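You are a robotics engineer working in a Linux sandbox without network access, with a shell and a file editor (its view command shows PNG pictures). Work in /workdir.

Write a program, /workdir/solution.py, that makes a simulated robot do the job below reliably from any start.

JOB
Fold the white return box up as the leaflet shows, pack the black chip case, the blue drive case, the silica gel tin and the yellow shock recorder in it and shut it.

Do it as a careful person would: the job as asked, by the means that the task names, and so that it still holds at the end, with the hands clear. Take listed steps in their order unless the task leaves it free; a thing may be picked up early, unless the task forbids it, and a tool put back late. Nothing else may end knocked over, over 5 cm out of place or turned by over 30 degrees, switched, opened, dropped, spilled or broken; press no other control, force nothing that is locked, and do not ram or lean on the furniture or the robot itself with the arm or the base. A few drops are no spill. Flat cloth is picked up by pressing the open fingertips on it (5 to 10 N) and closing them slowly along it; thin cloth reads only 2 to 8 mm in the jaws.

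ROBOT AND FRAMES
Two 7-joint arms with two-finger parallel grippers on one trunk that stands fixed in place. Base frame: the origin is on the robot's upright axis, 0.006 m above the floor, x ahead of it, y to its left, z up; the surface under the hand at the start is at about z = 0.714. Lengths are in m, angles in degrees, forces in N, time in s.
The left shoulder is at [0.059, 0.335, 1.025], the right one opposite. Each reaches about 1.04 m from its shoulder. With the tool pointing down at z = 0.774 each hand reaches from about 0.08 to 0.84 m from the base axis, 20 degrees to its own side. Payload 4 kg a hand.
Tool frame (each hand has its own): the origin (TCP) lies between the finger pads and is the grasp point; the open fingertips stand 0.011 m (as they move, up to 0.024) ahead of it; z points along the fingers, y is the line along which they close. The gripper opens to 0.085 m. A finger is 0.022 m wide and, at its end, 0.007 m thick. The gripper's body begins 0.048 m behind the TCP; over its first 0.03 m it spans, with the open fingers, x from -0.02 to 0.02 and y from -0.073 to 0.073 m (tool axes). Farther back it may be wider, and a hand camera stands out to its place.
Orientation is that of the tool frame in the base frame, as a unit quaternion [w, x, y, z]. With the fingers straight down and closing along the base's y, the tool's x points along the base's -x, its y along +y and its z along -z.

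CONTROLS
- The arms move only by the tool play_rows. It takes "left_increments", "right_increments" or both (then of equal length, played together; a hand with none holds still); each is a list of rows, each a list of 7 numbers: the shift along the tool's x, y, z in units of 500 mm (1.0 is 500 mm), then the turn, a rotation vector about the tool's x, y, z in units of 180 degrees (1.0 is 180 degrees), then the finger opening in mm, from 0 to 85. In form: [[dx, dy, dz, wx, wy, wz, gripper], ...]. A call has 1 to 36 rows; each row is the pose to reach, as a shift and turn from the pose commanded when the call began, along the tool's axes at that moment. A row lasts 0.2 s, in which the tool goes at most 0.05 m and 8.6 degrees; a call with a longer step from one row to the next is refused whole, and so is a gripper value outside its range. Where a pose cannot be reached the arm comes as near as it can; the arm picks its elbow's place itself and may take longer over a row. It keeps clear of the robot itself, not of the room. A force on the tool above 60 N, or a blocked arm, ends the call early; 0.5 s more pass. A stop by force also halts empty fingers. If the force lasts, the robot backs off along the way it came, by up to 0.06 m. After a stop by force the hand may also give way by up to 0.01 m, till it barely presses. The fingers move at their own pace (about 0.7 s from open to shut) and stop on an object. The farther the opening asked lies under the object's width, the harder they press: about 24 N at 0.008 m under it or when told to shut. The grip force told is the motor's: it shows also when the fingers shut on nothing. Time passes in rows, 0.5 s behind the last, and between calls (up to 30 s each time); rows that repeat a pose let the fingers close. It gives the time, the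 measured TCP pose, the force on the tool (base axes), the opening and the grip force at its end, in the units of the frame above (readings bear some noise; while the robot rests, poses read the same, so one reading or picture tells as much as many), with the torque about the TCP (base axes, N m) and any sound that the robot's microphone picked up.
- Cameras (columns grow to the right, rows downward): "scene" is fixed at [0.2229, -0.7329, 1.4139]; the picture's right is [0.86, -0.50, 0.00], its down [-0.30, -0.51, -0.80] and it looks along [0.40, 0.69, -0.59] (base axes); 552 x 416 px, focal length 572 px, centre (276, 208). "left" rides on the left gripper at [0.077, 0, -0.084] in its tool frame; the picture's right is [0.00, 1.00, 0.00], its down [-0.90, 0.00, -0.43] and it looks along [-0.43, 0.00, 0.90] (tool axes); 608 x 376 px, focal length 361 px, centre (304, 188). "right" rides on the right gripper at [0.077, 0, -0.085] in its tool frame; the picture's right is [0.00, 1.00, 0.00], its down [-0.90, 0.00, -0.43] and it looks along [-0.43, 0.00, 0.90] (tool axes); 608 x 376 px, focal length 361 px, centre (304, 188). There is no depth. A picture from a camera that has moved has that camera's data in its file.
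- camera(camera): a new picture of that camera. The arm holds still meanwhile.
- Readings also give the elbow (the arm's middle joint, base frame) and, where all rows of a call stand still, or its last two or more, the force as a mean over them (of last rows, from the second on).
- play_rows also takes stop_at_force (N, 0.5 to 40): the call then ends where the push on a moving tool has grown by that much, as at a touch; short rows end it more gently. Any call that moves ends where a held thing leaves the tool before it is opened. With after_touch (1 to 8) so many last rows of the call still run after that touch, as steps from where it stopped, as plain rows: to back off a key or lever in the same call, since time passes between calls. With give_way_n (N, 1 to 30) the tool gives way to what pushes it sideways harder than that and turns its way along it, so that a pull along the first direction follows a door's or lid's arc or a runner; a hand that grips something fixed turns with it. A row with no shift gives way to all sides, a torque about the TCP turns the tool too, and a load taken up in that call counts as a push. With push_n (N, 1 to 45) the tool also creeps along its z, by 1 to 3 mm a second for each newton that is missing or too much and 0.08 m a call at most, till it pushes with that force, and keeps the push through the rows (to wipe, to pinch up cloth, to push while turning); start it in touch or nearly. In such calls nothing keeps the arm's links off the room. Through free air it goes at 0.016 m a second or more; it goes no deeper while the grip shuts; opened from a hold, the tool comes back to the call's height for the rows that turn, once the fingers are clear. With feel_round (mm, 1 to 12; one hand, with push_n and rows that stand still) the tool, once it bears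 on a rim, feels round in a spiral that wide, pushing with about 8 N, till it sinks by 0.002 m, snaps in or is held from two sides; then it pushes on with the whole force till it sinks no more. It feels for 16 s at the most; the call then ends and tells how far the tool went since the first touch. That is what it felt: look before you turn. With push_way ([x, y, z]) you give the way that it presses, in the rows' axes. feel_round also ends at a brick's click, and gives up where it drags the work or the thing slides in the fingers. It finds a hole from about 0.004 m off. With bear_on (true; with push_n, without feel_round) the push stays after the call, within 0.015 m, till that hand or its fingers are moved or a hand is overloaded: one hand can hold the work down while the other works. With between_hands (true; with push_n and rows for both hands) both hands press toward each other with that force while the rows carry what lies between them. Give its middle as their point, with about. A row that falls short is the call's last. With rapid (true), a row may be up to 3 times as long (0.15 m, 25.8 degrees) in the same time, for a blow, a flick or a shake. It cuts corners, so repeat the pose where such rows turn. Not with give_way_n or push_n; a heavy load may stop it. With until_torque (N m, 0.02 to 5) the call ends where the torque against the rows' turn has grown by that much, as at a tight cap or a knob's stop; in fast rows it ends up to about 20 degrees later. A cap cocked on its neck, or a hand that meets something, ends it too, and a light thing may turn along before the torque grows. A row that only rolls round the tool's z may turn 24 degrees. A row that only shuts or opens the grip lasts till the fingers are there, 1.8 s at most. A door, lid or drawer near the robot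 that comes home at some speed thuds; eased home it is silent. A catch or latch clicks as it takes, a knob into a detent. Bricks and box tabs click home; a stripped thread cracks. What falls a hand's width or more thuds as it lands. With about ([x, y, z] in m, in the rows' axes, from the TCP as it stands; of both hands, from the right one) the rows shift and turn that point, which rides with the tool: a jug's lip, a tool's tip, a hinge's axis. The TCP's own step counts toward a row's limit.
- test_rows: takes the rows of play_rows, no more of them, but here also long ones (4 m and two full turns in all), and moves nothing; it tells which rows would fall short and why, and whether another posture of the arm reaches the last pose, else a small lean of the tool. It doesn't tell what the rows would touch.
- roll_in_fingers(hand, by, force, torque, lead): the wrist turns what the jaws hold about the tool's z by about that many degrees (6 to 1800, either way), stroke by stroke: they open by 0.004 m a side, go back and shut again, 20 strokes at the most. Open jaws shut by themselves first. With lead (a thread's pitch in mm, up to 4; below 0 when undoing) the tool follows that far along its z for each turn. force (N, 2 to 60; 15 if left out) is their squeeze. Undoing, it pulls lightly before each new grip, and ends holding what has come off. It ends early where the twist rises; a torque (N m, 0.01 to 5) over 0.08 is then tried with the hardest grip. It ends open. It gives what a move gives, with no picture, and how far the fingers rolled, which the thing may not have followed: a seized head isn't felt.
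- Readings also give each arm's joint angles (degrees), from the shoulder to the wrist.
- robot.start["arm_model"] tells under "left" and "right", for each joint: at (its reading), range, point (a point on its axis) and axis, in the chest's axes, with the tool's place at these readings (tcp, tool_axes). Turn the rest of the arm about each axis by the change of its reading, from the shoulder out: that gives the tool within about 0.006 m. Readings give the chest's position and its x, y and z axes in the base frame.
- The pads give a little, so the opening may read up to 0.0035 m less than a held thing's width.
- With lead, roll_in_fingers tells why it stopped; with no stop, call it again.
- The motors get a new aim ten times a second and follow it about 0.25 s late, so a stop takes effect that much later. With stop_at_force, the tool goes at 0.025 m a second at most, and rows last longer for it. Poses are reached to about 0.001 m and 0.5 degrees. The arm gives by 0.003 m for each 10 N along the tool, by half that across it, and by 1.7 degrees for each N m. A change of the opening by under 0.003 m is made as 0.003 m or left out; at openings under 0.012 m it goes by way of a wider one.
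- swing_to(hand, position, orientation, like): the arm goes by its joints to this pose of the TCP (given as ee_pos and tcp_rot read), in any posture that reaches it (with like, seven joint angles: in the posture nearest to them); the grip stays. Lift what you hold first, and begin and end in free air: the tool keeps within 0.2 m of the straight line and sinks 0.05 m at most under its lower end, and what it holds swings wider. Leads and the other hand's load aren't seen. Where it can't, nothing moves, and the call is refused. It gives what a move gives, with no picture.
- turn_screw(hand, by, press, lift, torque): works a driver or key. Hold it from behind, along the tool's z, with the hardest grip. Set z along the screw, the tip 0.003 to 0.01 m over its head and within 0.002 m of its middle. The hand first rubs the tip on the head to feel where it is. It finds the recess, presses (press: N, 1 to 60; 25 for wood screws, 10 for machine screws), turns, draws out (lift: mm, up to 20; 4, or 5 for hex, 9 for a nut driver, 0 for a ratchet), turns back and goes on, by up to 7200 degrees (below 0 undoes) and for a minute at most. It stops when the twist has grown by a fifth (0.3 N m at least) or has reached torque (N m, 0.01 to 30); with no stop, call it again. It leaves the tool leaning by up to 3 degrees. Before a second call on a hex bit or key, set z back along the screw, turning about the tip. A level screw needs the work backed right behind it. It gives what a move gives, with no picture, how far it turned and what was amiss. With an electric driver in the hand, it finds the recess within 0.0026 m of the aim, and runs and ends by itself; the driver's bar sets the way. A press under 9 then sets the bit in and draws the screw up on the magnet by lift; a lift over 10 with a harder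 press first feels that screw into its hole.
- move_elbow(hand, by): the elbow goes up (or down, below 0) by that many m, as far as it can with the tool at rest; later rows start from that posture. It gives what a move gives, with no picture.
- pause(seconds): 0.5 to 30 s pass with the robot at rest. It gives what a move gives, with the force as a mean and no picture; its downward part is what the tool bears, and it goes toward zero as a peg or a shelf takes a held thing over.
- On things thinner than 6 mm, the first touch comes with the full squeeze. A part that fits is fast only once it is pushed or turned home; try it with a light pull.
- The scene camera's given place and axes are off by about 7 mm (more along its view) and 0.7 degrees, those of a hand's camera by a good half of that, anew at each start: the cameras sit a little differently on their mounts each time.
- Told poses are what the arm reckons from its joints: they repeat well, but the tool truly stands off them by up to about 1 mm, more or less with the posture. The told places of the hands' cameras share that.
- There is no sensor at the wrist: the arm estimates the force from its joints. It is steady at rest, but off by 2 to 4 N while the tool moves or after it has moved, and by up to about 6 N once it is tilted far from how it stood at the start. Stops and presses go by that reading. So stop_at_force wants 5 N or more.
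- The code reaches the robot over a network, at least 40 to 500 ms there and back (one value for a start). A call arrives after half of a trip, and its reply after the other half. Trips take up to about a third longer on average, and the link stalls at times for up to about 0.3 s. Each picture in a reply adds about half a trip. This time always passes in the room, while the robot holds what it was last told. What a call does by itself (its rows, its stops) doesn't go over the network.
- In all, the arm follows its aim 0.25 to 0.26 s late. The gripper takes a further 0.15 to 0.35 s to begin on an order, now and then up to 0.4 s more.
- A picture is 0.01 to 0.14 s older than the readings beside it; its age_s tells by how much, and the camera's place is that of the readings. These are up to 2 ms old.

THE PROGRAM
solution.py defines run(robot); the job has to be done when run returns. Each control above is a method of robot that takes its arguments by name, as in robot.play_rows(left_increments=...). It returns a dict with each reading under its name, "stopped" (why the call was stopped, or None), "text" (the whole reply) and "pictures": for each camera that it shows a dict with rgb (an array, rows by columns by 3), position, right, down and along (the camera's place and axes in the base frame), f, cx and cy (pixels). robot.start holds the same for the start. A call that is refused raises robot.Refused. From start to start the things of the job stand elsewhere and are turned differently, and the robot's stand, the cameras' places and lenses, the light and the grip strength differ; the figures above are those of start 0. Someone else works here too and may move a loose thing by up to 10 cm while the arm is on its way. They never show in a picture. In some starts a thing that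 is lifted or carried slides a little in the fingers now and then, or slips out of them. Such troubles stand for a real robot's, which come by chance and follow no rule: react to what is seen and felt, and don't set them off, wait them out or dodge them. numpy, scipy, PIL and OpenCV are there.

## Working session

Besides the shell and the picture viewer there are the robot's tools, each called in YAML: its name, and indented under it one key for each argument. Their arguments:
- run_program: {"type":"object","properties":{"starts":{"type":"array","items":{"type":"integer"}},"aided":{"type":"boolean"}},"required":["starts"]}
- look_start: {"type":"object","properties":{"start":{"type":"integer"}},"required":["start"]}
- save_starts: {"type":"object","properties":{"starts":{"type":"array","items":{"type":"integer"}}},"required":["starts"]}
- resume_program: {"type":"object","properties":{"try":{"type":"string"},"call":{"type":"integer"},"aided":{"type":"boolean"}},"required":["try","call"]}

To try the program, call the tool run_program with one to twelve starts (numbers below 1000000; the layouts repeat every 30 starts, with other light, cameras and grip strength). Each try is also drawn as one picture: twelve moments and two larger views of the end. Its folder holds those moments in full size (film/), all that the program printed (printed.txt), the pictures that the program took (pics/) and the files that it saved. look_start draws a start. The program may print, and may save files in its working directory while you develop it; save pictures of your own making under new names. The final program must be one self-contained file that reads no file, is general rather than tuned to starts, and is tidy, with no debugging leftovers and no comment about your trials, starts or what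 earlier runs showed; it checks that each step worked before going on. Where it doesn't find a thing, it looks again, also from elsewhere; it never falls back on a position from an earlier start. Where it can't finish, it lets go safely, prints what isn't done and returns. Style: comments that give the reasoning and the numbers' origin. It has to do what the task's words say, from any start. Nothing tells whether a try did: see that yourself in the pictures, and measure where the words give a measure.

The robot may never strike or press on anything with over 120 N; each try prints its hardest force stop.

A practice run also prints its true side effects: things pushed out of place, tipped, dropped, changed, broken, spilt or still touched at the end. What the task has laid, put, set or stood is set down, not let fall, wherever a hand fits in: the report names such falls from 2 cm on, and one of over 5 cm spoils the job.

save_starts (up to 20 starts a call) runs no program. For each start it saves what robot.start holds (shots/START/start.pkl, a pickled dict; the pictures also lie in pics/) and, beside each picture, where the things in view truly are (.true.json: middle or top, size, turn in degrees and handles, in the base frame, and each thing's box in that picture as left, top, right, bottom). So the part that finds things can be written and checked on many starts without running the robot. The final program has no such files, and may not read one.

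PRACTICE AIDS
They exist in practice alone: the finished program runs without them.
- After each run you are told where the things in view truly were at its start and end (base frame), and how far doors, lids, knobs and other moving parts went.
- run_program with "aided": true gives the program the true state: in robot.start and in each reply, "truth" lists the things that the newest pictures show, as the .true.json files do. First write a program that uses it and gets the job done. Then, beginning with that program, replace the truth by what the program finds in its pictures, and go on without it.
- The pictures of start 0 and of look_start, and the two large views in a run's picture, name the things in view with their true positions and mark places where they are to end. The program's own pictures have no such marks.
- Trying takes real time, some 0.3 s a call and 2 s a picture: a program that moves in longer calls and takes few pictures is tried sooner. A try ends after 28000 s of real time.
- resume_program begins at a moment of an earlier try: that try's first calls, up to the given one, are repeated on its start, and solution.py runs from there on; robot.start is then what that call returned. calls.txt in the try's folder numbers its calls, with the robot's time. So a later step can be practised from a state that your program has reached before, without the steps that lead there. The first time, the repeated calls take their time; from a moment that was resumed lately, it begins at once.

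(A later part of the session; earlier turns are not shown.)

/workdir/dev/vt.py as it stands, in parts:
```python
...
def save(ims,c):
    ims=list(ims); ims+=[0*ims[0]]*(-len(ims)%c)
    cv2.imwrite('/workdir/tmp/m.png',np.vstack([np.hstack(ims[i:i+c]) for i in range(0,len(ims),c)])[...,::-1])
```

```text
truly, at the start (base frame, m): white return box middle [0.506, 0.147, 0.719], turned -75.0 degrees; black chip case middle [0.358, -0.043, 0.726], turned 13.0 degrees; white return box inside top [0.507, 0.148, 0.72], turned -75.0 degrees; blue drive case middle [0.49, -0.063, 0.726], turned 78.0 degrees; silica gel tin middle [0.628, -0.064, 0.726], turned -117.0 degrees; yellow shock recorder middle [0.705, -0.072, 0.726], turned -80.0 degrees; white return box left back ear middle [0.581, 0.299, 0.719], turned to 0.0 degrees (shut 90.0, open 0.0); white return box left side middle [0.473, 0.27, 0.719], turned to 0.0 degrees (shut 90.0, open 0.0); white return box back wall middle [0.614, 0.176, 0.719], turned to -0.0 degrees (shut 90.0, open 0.0); white return box left lid wing middle [0.69, 0.318, 0.719], turned to 0.0 degrees (shut 90.0, open 0.0); white return box lid middle [0.718, 0.204, 0.719], turned to 0.0 degrees (shut 90.0, open 0.0); folded blue t-shirt middle [0.526, -0.292, 0.747], turned -90.0 degrees; white return box left front ear middle [0.364, 0.24, 0.719], turned to -0.0 degrees (shut 90.0, open 0.0); folded blue t-shirt middle [0.543, -0.287, 0.726], turned -93.0 degrees; white return box front wall middle [0.397, 0.118, 0.719], turned to -0.0 degrees (shut 90.0, open 0.0); white return box right back ear middle [0.647, 0.054, 0.719], turned to 0.0 degrees (shut 90.0, open 0.0)
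truly, at the end (base frame, m): white return box middle [0.457, 0.121, 0.719], turned -65.0 degrees; black chip case middle [0.511, 0.095, 0.729], turned 22.0 degrees; white return box inside top [0.459, 0.122, 0.72], turned -65.0 degrees; blue drive case middle [0.419, 0.141, 0.729], turned 112.0 degrees; silica gel tin middle [0.449, 0.073, 0.729], turned -98.0 degrees; yellow shock recorder middle [0.483, 0.168, 0.729], turned -158.0 degrees; white return box lid middle [0.463, 0.124, 0.769], turned to 92.7 degrees (shut 90.0, open 0.0); white return box right lid wing middle [0.501, 0.035, 0.749], turned to 91.5 degrees (shut 90.0, open 0.0); white return box wall top middle [0.381, 0.086, 0.77], turned to 86.8 degrees (shut 90.0, open 0.0); white return box right side middle [0.499, 0.03, 0.744], turned to 91.4 degrees (shut 90.0, open 0.0); white return box lid flap middle [0.388, 0.09, 0.747], turned to 87.1 degrees (shut 90.0, open 0.0); white return box inner wall middle [0.385, 0.088, 0.745], turned to 92.4 degrees (shut 90.0, open 0.0); white return box front wall middle [0.378, 0.085, 0.744], turned to 89.5 degrees (shut 90.0, open 0.0); white return box right back ear middle [0.561, 0.09, 0.743], turned to 94.1 degrees (shut 90.0, open 0.0); white return box back wall middle [0.536, 0.158, 0.744], turned to 87.9 degrees (shut 90.0, open 0.0); white return box left lid wing middle [0.42, 0.211, 0.749], turned to 91.2 degrees (shut 90.0, open 0.0)
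truly, parts that move: white return box left back ear turns from 90 (shut) to 0 (open) degrees: 0 at the start, -69.2 to 161 on the way, 94 at the end; white return box left side turns from 90 (shut) to 0 (open) degrees: 0 at the start, 0 to 158 on the way, 91.4 at the end; white return box back wall turns from 90 (shut) to 0 (open) degrees: -0 at the start, -0.4 to 90.7 on the way, 87.9 at the end; white return box left lid wing turns from 90 (shut) to 0 (open) degrees: 0 at the start, 0 to 152.6 on the way, 91.2 at the end; white return box lid turns from 90 (shut) to 0 (open) degrees: 0 at the start, -0.7 to 92.7 on the way, 92.7 at the end; white return box left front ear turns from 90 (shut) to 0 (open) degrees: -0 at the start, -69.3 to 156.1 on the way, 89.6 at the end; white return box front wall turns from 90 (shut) to 0 (open) degrees: -0 at the start, -0 to 90.5 on the way, 89.5 at the end; white return box right back ear turns from 90 (shut) to 0 (open) degrees: 0 at the start, -71.2 to 166.5 on the way, 94.1 at the end
The box is folded, packed and shut.

start 269: the program ran to its end; ended at 928 s after 383 calls; force stops 0; side effects: none; picture: runs/114_start269/film.png
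truly, at the start (base frame, m): white return box middle [0.486, 0.04, 0.725], turned -24.0 degrees; black chip case middle [0.662, -0.089, 0.732], turned 51.0 degrees; white return box inside top [0.487, 0.041, 0.726], turned -24.0 degrees; blue drive case middle [0.632, -0.161, 0.732], turned -60.0 degrees; silica gel tin middle [0.533, -0.184, 0.732], turned -118.0 degrees; yellow shock recorder middle [0.767, 0.107, 0.732], turned -109.0 degrees; white return box back wall middle [0.531, 0.143, 0.725], turned to -0.0 degrees (shut 90.0, open 0.0); white return box lid middle [0.574, 0.241, 0.725], turned to -0.0 degrees (shut 90.0, open 0.0); white return box left back ear middle [0.415, 0.193, 0.725], turned to 0.0 degrees (shut 90.0, open 0.0); white return box left lid wing middle [0.468, 0.29, 0.725], turned to 0.0 degrees (shut 90.0, open 0.0); white return box right back ear middle [0.647, 0.092, 0.725], turned to 0.0 degrees (shut 90.0, open 0.0); white return box left side middle [0.37, 0.09, 0.725], turned to 0.0 degrees (shut 90.0, open 0.0); white return box right lid wing middle [0.682, 0.197, 0.725], turned to 0.0 degrees (shut 90.0, open 0.0); white return box lid flap middle [0.615, 0.335, 0.725], turned to 0.0 degrees (shut 90.0, open 0.0); white return box right side middle [0.603, -0.011, 0.725], turned to 0.0 degrees (shut 90.0, open 0.0); white return box front wall middle [0.442, -0.063, 0.725], turned to -0.0 degrees (shut 90.0, open 0.0)
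truly, at the end (base frame, m): white return box middle [0.432, 0.008, 0.725], turned -62.0 degrees; black chip case middle [0.391, 0.027, 0.735], turned 27.0 degrees; white return box inside top [0.433, 0.009, 0.726], turned -62.0 degrees; blue drive case middle [0.425, -0.046, 0.735], turned -62.0 degrees; silica gel tin middle [0.488, -0.014, 0.735], turned -153.0 degrees; yellow shock recorder middle [0.452, 0.056, 0.735], turned -153.0 degrees; white return box lid middle [0.438, 0.011, 0.774], turned to 93.4 degrees (shut 90.0, open 0.0); white return box wall top middle [0.358, -0.032, 0.776], turned to 86.5 degrees (shut 90.0, open 0.0); white return box right lid wing middle [0.481, -0.075, 0.754], turned to 91.8 degrees (shut 90.0, open 0.0); white return box right side middle [0.48, -0.081, 0.75], turned to 91.4 degrees (shut 90.0, open 0.0); white return box lid flap middle [0.365, -0.028, 0.751], turned to 86.4 degrees (shut 90.0, open 0.0); white return box inner wall middle [0.362, -0.03, 0.751], turned to 92.7 degrees (shut 90.0, open 0.0); white return box front wall middle [0.355, -0.033, 0.75], turned to 89.5 degrees (shut 90.0, open 0.0); white return box right back ear middle [0.538, -0.017, 0.749], turned to 93.6 degrees (shut 90.0, open 0.0); white return box back wall middle [0.509, 0.05, 0.75], turned to 87.9 degrees (shut 90.0, open 0.0); white return box left back ear middle [0.469, 0.11, 0.749], turned to 93.6 degrees (shut 90.0, open 0.0)
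truly, parts that move: white return box back wall turns from 90 (shut) to 0 (open) degrees: -0 at the start, -0.2 to 90.7 on the way, 87.9 at the end; white return box lid turns from 90 (shut) to 0 (open) degrees: -0 at the start, -0.8 to 93.4 on the way, 93.4 at the end; white return box left back ear turns from 90 (shut) to 0 (open) degrees: 0 at the start, -68 to 162.5 on the way, 93.6 at the end; white return box left lid wing turns from 90 (shut) to 0 (open) degrees: 0 at the start, -0.1 to 152.5 on the way, 91.2 at the end; white return box right back ear turns from 90 (shut) to 0 (open) degrees: 0 at the start, -71.1 to 165.2 on the way, 93.6 at the end; white return box left side turns from 90 (shut) to 0 (open) degrees: 0 at the start, 0 to 157.6 on the way, 91.4 at the end; white return box right lid wing turns from 90 (shut) to 0 (open) degrees: 0 at the start, 0 to 153.4 on the way, 91.8 at the end; white return box lid flap turns from 90 (shut) to 0 (open) degrees: 0 at the start, -41.4 to 108.7 on the way, 86.4 at the end
The box is folded, packed and shut.

start 271: the program ran to its end; ended at 846 s after 348 calls; force stops 0; side effects: none; picture: runs/114_start271/film.png
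truly, at the start (base frame, m): white return box middle [0.486, 0.099, 0.727], turned -76.0 degrees; black chip case middle [0.339, -0.102, 0.734], turned 12.0 degrees; white return box inside top [0.488, 0.1, 0.728], turned -76.0 degrees; blue drive case middle [0.448, -0.104, 0.734], turned -80.0 degrees; silica gel tin middle [0.687, -0.011, 0.734], turned 63.0 degrees; yellow shock recorder middle [0.613, -0.062, 0.734], turned -71.0 degrees; folded blue t-shirt middle [0.56, -0.306, 0.755], turned -74.0 degrees; folded blue t-shirt middle [0.575, -0.297, 0.734], turned -77.0 degrees; white return box right side middle [0.517, -0.024, 0.727], turned to 0.0 degrees (shut 90.0, open 0.0); white return box right front ear middle [0.408, -0.051, 0.727], turned to -0.0 degrees (shut 90.0, open 0.0); white return box right back ear middle [0.625, 0.003, 0.727], turned to 0.0 degrees (shut 90.0, open 0.0); white return box left side middle [0.455, 0.223, 0.727], turned to 0.0 degrees (shut 90.0, open 0.0); white return box left back ear middle [0.564, 0.25, 0.727], turned to 0.0 degrees (shut 90.0, open 0.0); white return box back wall middle [0.595, 0.127, 0.727], turned to -0.0 degrees (shut 90.0, open 0.0); white return box left front ear middle [0.346, 0.195, 0.727], turned to -0.0 degrees (shut 90.0, open 0.0); white return box left lid wing middle [0.674, 0.267, 0.727], turned to 0.0 degrees (shut 90.0, open 0.0)
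truly, at the end (base frame, m): white return box middle [0.433, 0.135, 0.727], turned -71.0 degrees; black chip case middle [0.462, 0.178, 0.737], turned 16.0 degrees; white return box inside top [0.434, 0.135, 0.728], turned -71.0 degrees; blue drive case middle [0.419, 0.085, 0.737], turned -72.0 degrees; silica gel tin middle [0.398, 0.161, 0.737], turned 16.0 degrees; yellow shock recorder middle [0.483, 0.104, 0.737], turned -164.0 degrees; white return box right lid wing middle [0.467, 0.045, 0.757], turned to 91.7 degrees (shut 90.0, open 0.0); white return box lid middle [0.439, 0.137, 0.777], turned to 93.0 degrees (shut 90.0, open 0.0); white return box wall top middle [0.354, 0.108, 0.778], turned to 87.6 degrees (shut 90.0, open 0.0); white return box right side middle [0.465, 0.039, 0.753], turned to 91.5 degrees (shut 90.0, open 0.0); white return box lid flap middle [0.361, 0.111, 0.755], turned to 86.7 degrees (shut 90.0, open 0.0); white return box inner wall middle [0.357, 0.109, 0.753], turned to 91.6 degrees (shut 90.0, open 0.0); white return box front wall middle [0.35, 0.107, 0.753], turned to 89.4 degrees (shut 90.0, open 0.0); white return box right back ear middle [0.534, 0.093, 0.752], turned to 90.6 degrees (shut 90.0, open 0.0); white return box back wall middle [0.516, 0.163, 0.753], turned to 87.6 degrees (shut 90.0, open 0.0); white return box left lid wing middle [0.405, 0.228, 0.757], turned to 91.5 degrees (shut 90.0, open 0.0)
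truly, parts that move: white return box right side turns from 90 (shut) to 0 (open) degrees: 0 at the start, 0 to 158.9 on the way, 91.5 at the end; white return box right front ear turns from 90 (shut) to 0 (open) degrees: -0 at the start, -72.2 to 157.9 on the way, 89.6 at the end; white return box right back ear turns from 90 (shut) to 0 (open) degrees: 0 at the start, -72.2 to 161.3 on the way, 90.6 at the end; white return box left side turns from 90 (shut) to 0 (open) degrees: 0 at the start, 0 to 159.1 on the way, 91.5 at the end; white return box left back ear turns from 90 (shut) to 0 (open) degrees: 0 at the start, -72.8 to 160.7 on the way, 90.6 at the end; white return box back wall turns from 90 (shut) to 0 (open) degrees: -0 at the start, -0.3 to 90.6 on the way, 87.6 at the end; white return box left front ear turns from 90 (shut) to 0 (open) degrees: -0 at the start, -72.9 to 155.6 on the way, 89.6 at the end; white return box left lid wing turns from 90 (shut) to 0 (open) degrees: 0 at the start, -0.2 to 153.1 on the way, 91.5 at the end
The box is folded, packed and shut.

start 272: the program ran to its end; ended at 769 s after 344 calls; force stops 0; side effects: none; picture: runs/114_start272/film.png
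truly, at the start (base frame, m): white return box middle [0.455, 0.093, 0.724], turned -108.0 degrees; black chip case middle [0.319, -0.086, 0.731], turned 50.0 degrees; white return box inside top [0.457, 0.093, 0.726], turned -108.0 degrees; blue drive case middle [0.407, -0.105, 0.731], turned 33.0 degrees; silica gel tin middle [0.521, -0.13, 0.731], turned -87.0 degrees; yellow shock recorder middle [0.585, -0.141, 0.732], turned -95.0 degrees; folded blue t-shirt middle [0.436, -0.342, 0.752], turned -99.0 degrees; folded blue t-shirt middle [0.454, -0.34, 0.732], turned -101.0 degrees; return box leaflet middle [0.792, -0.375, 0.855], turned -97.0 degrees; white return box left side middle [0.493, 0.214, 0.724], turned to 0.0 degrees (shut 90.0, open 0.0); white return box left back ear middle [0.6, 0.18, 0.724], turned to 0.0 degrees (shut 90.0, open 0.0); white return box back wall middle [0.562, 0.059, 0.724], turned to -0.0 degrees (shut 90.0, open 0.0); white return box left front ear middle [0.386, 0.248, 0.724], turned to -0.0 degrees (shut 90.0, open 0.0); white return box right lid wing middle [0.632, -0.086, 0.724], turned to 0.0 degrees (shut 90.0, open 0.0); white return box right back ear middle [0.523, -0.062, 0.724], turned to 0.0 degrees (shut 90.0, open 0.0); white return box front wall middle [0.348, 0.127, 0.724], turned to -0.0 degrees (shut 90.0, open 0.0)
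truly, at the end (base frame, m): white return box middle [0.447, 0.11, 0.724], turned -79.0 degrees; black chip case middle [0.483, 0.148, 0.734], turned 96.0 degrees; white return box inside top [0.449, 0.11, 0.726], turned -79.0 degrees; blue drive case middle [0.426, 0.062, 0.734], turned 100.0 degrees; silica gel tin middle [0.417, 0.14, 0.734], turned -53.0 degrees; yellow shock recorder middle [0.493, 0.07, 0.735], turned -173.0 degrees; white return box lid middle [0.454, 0.112, 0.774], turned to 92.7 degrees (shut 90.0, open 0.0); white return box right lid wing middle [0.469, 0.016, 0.755], turned to 91.5 degrees (shut 90.0, open 0.0); white return box wall top middle [0.365, 0.094, 0.775], turned to 88.6 degrees (shut 90.0, open 0.0); white return box right side middle [0.466, 0.011, 0.75], turned to 91.4 degrees (shut 90.0, open 0.0); white return box lid flap middle [0.373, 0.096, 0.753], turned to 87.0 degrees (shut 90.0, open 0.0); white return box inner wall middle [0.369, 0.095, 0.75], turned to 90.6 degrees (shut 90.0, open 0.0); white return box front wall middle [0.362, 0.093, 0.75], turned to 89.4 degrees (shut 90.0, open 0.0); white return box right back ear middle [0.542, 0.055, 0.749], turned to 91.8 degrees (shut 90.0, open 0.0); white return box left lid wing middle [0.432, 0.206, 0.755], turned to 91.1 degrees (shut 90.0, open 0.0); white return box back wall middle [0.533, 0.127, 0.75], turned to 87.7 degrees (shut 90.0, open 0.0)
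truly, parts that move: white return box left side turns from 90 (shut) to 0 (open) degrees: 0 at the start, 0 to 158.7 on the way, 91.4 at the end; white return box left back ear turns from 90 (shut) to 0 (open) degrees: 0 at the start, -71.5 to 160.3 on the way, 91.8 at the end; white return box back wall turns from 90 (shut) to 0 (open) degrees: -0 at the start, -0.5 to 90.6 on the way, 87.7 at the end; white return box left front ear turns from 90 (shut) to 0 (open) degrees: -0 at the start, -71.6 to 155.7 on the way, 89.6 at the end; white return box right lid wing turns from 90 (shut) to 0 (open) degrees: 0 at the start, -0.4 to 153.1 on the way, 91.5 at the end; white return box right back ear turns from 90 (shut) to 0 (open) degrees: 0 at the start, -68.7 to 161.3 on the way, 91.8 at the end; white return box front wall turns from 90 (shut) to 0 (open) degrees: -0 at the start, -0 to 90.5 on the way, 89.4 at the end; white return box right side turns from 90 (shut) to 0 (open) degrees: 0 at the start, 0 to 157.8 on the way, 91.4 at the end
The box is folded, packed and shut.
```

```bash
cd /workdir && cmp solution.py tmp/final_v7.py && echo same && grep -c -E "truth|open\(|pickle" solution.py; grep -n "print(" solution.py; python3 -c "
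from PIL import Image
i=Image.open('runs/114_start272/film.png'); i.thumbnail((1200,1200)); i.save('tmp/m.png')"
```

```text
same
0
2053:        print('Trouble:', trouble)
2065:            print('Not done:', ', '.join(name for name, *_ in todo[k:]))
2067:    print('The box is folded, packed and shut.')
```

View /workdir/tmp/m.png

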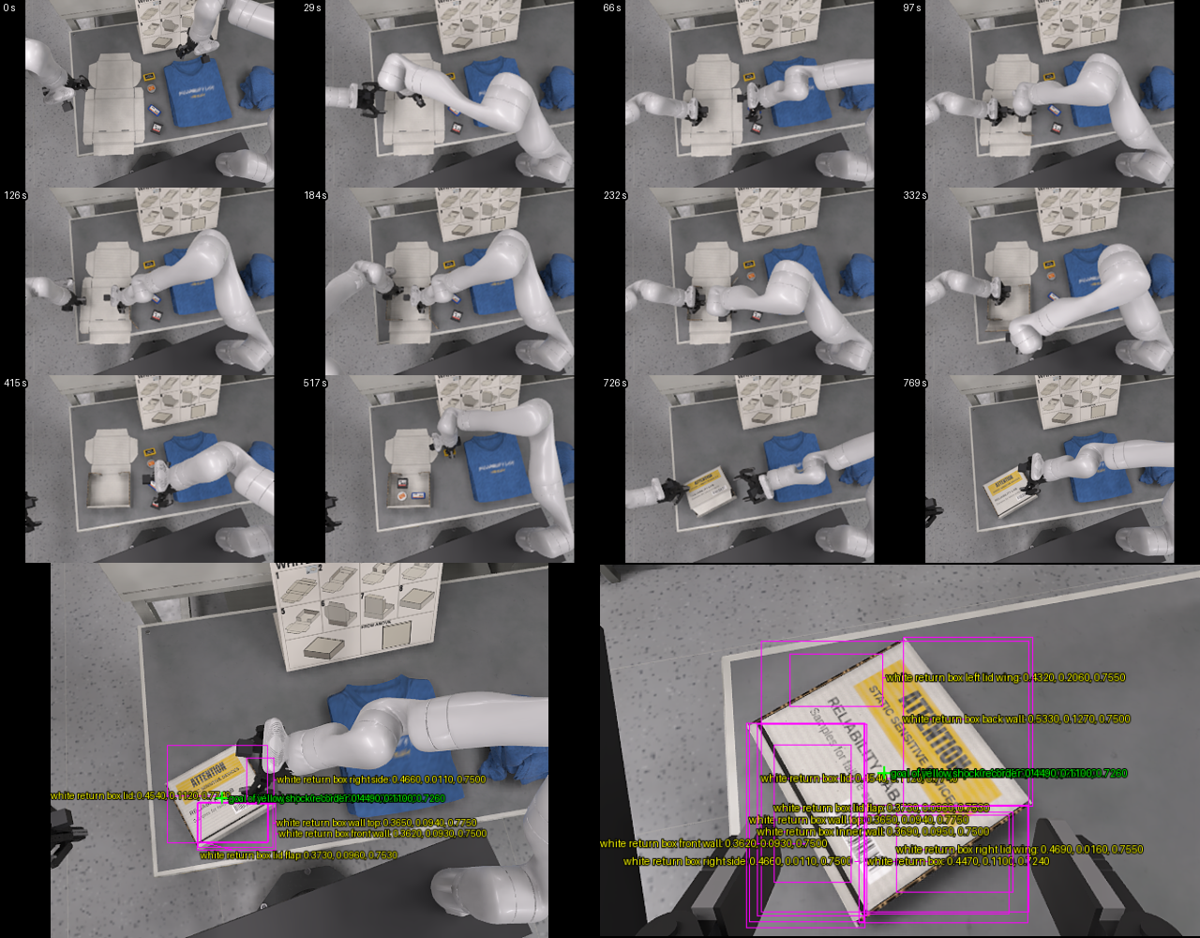

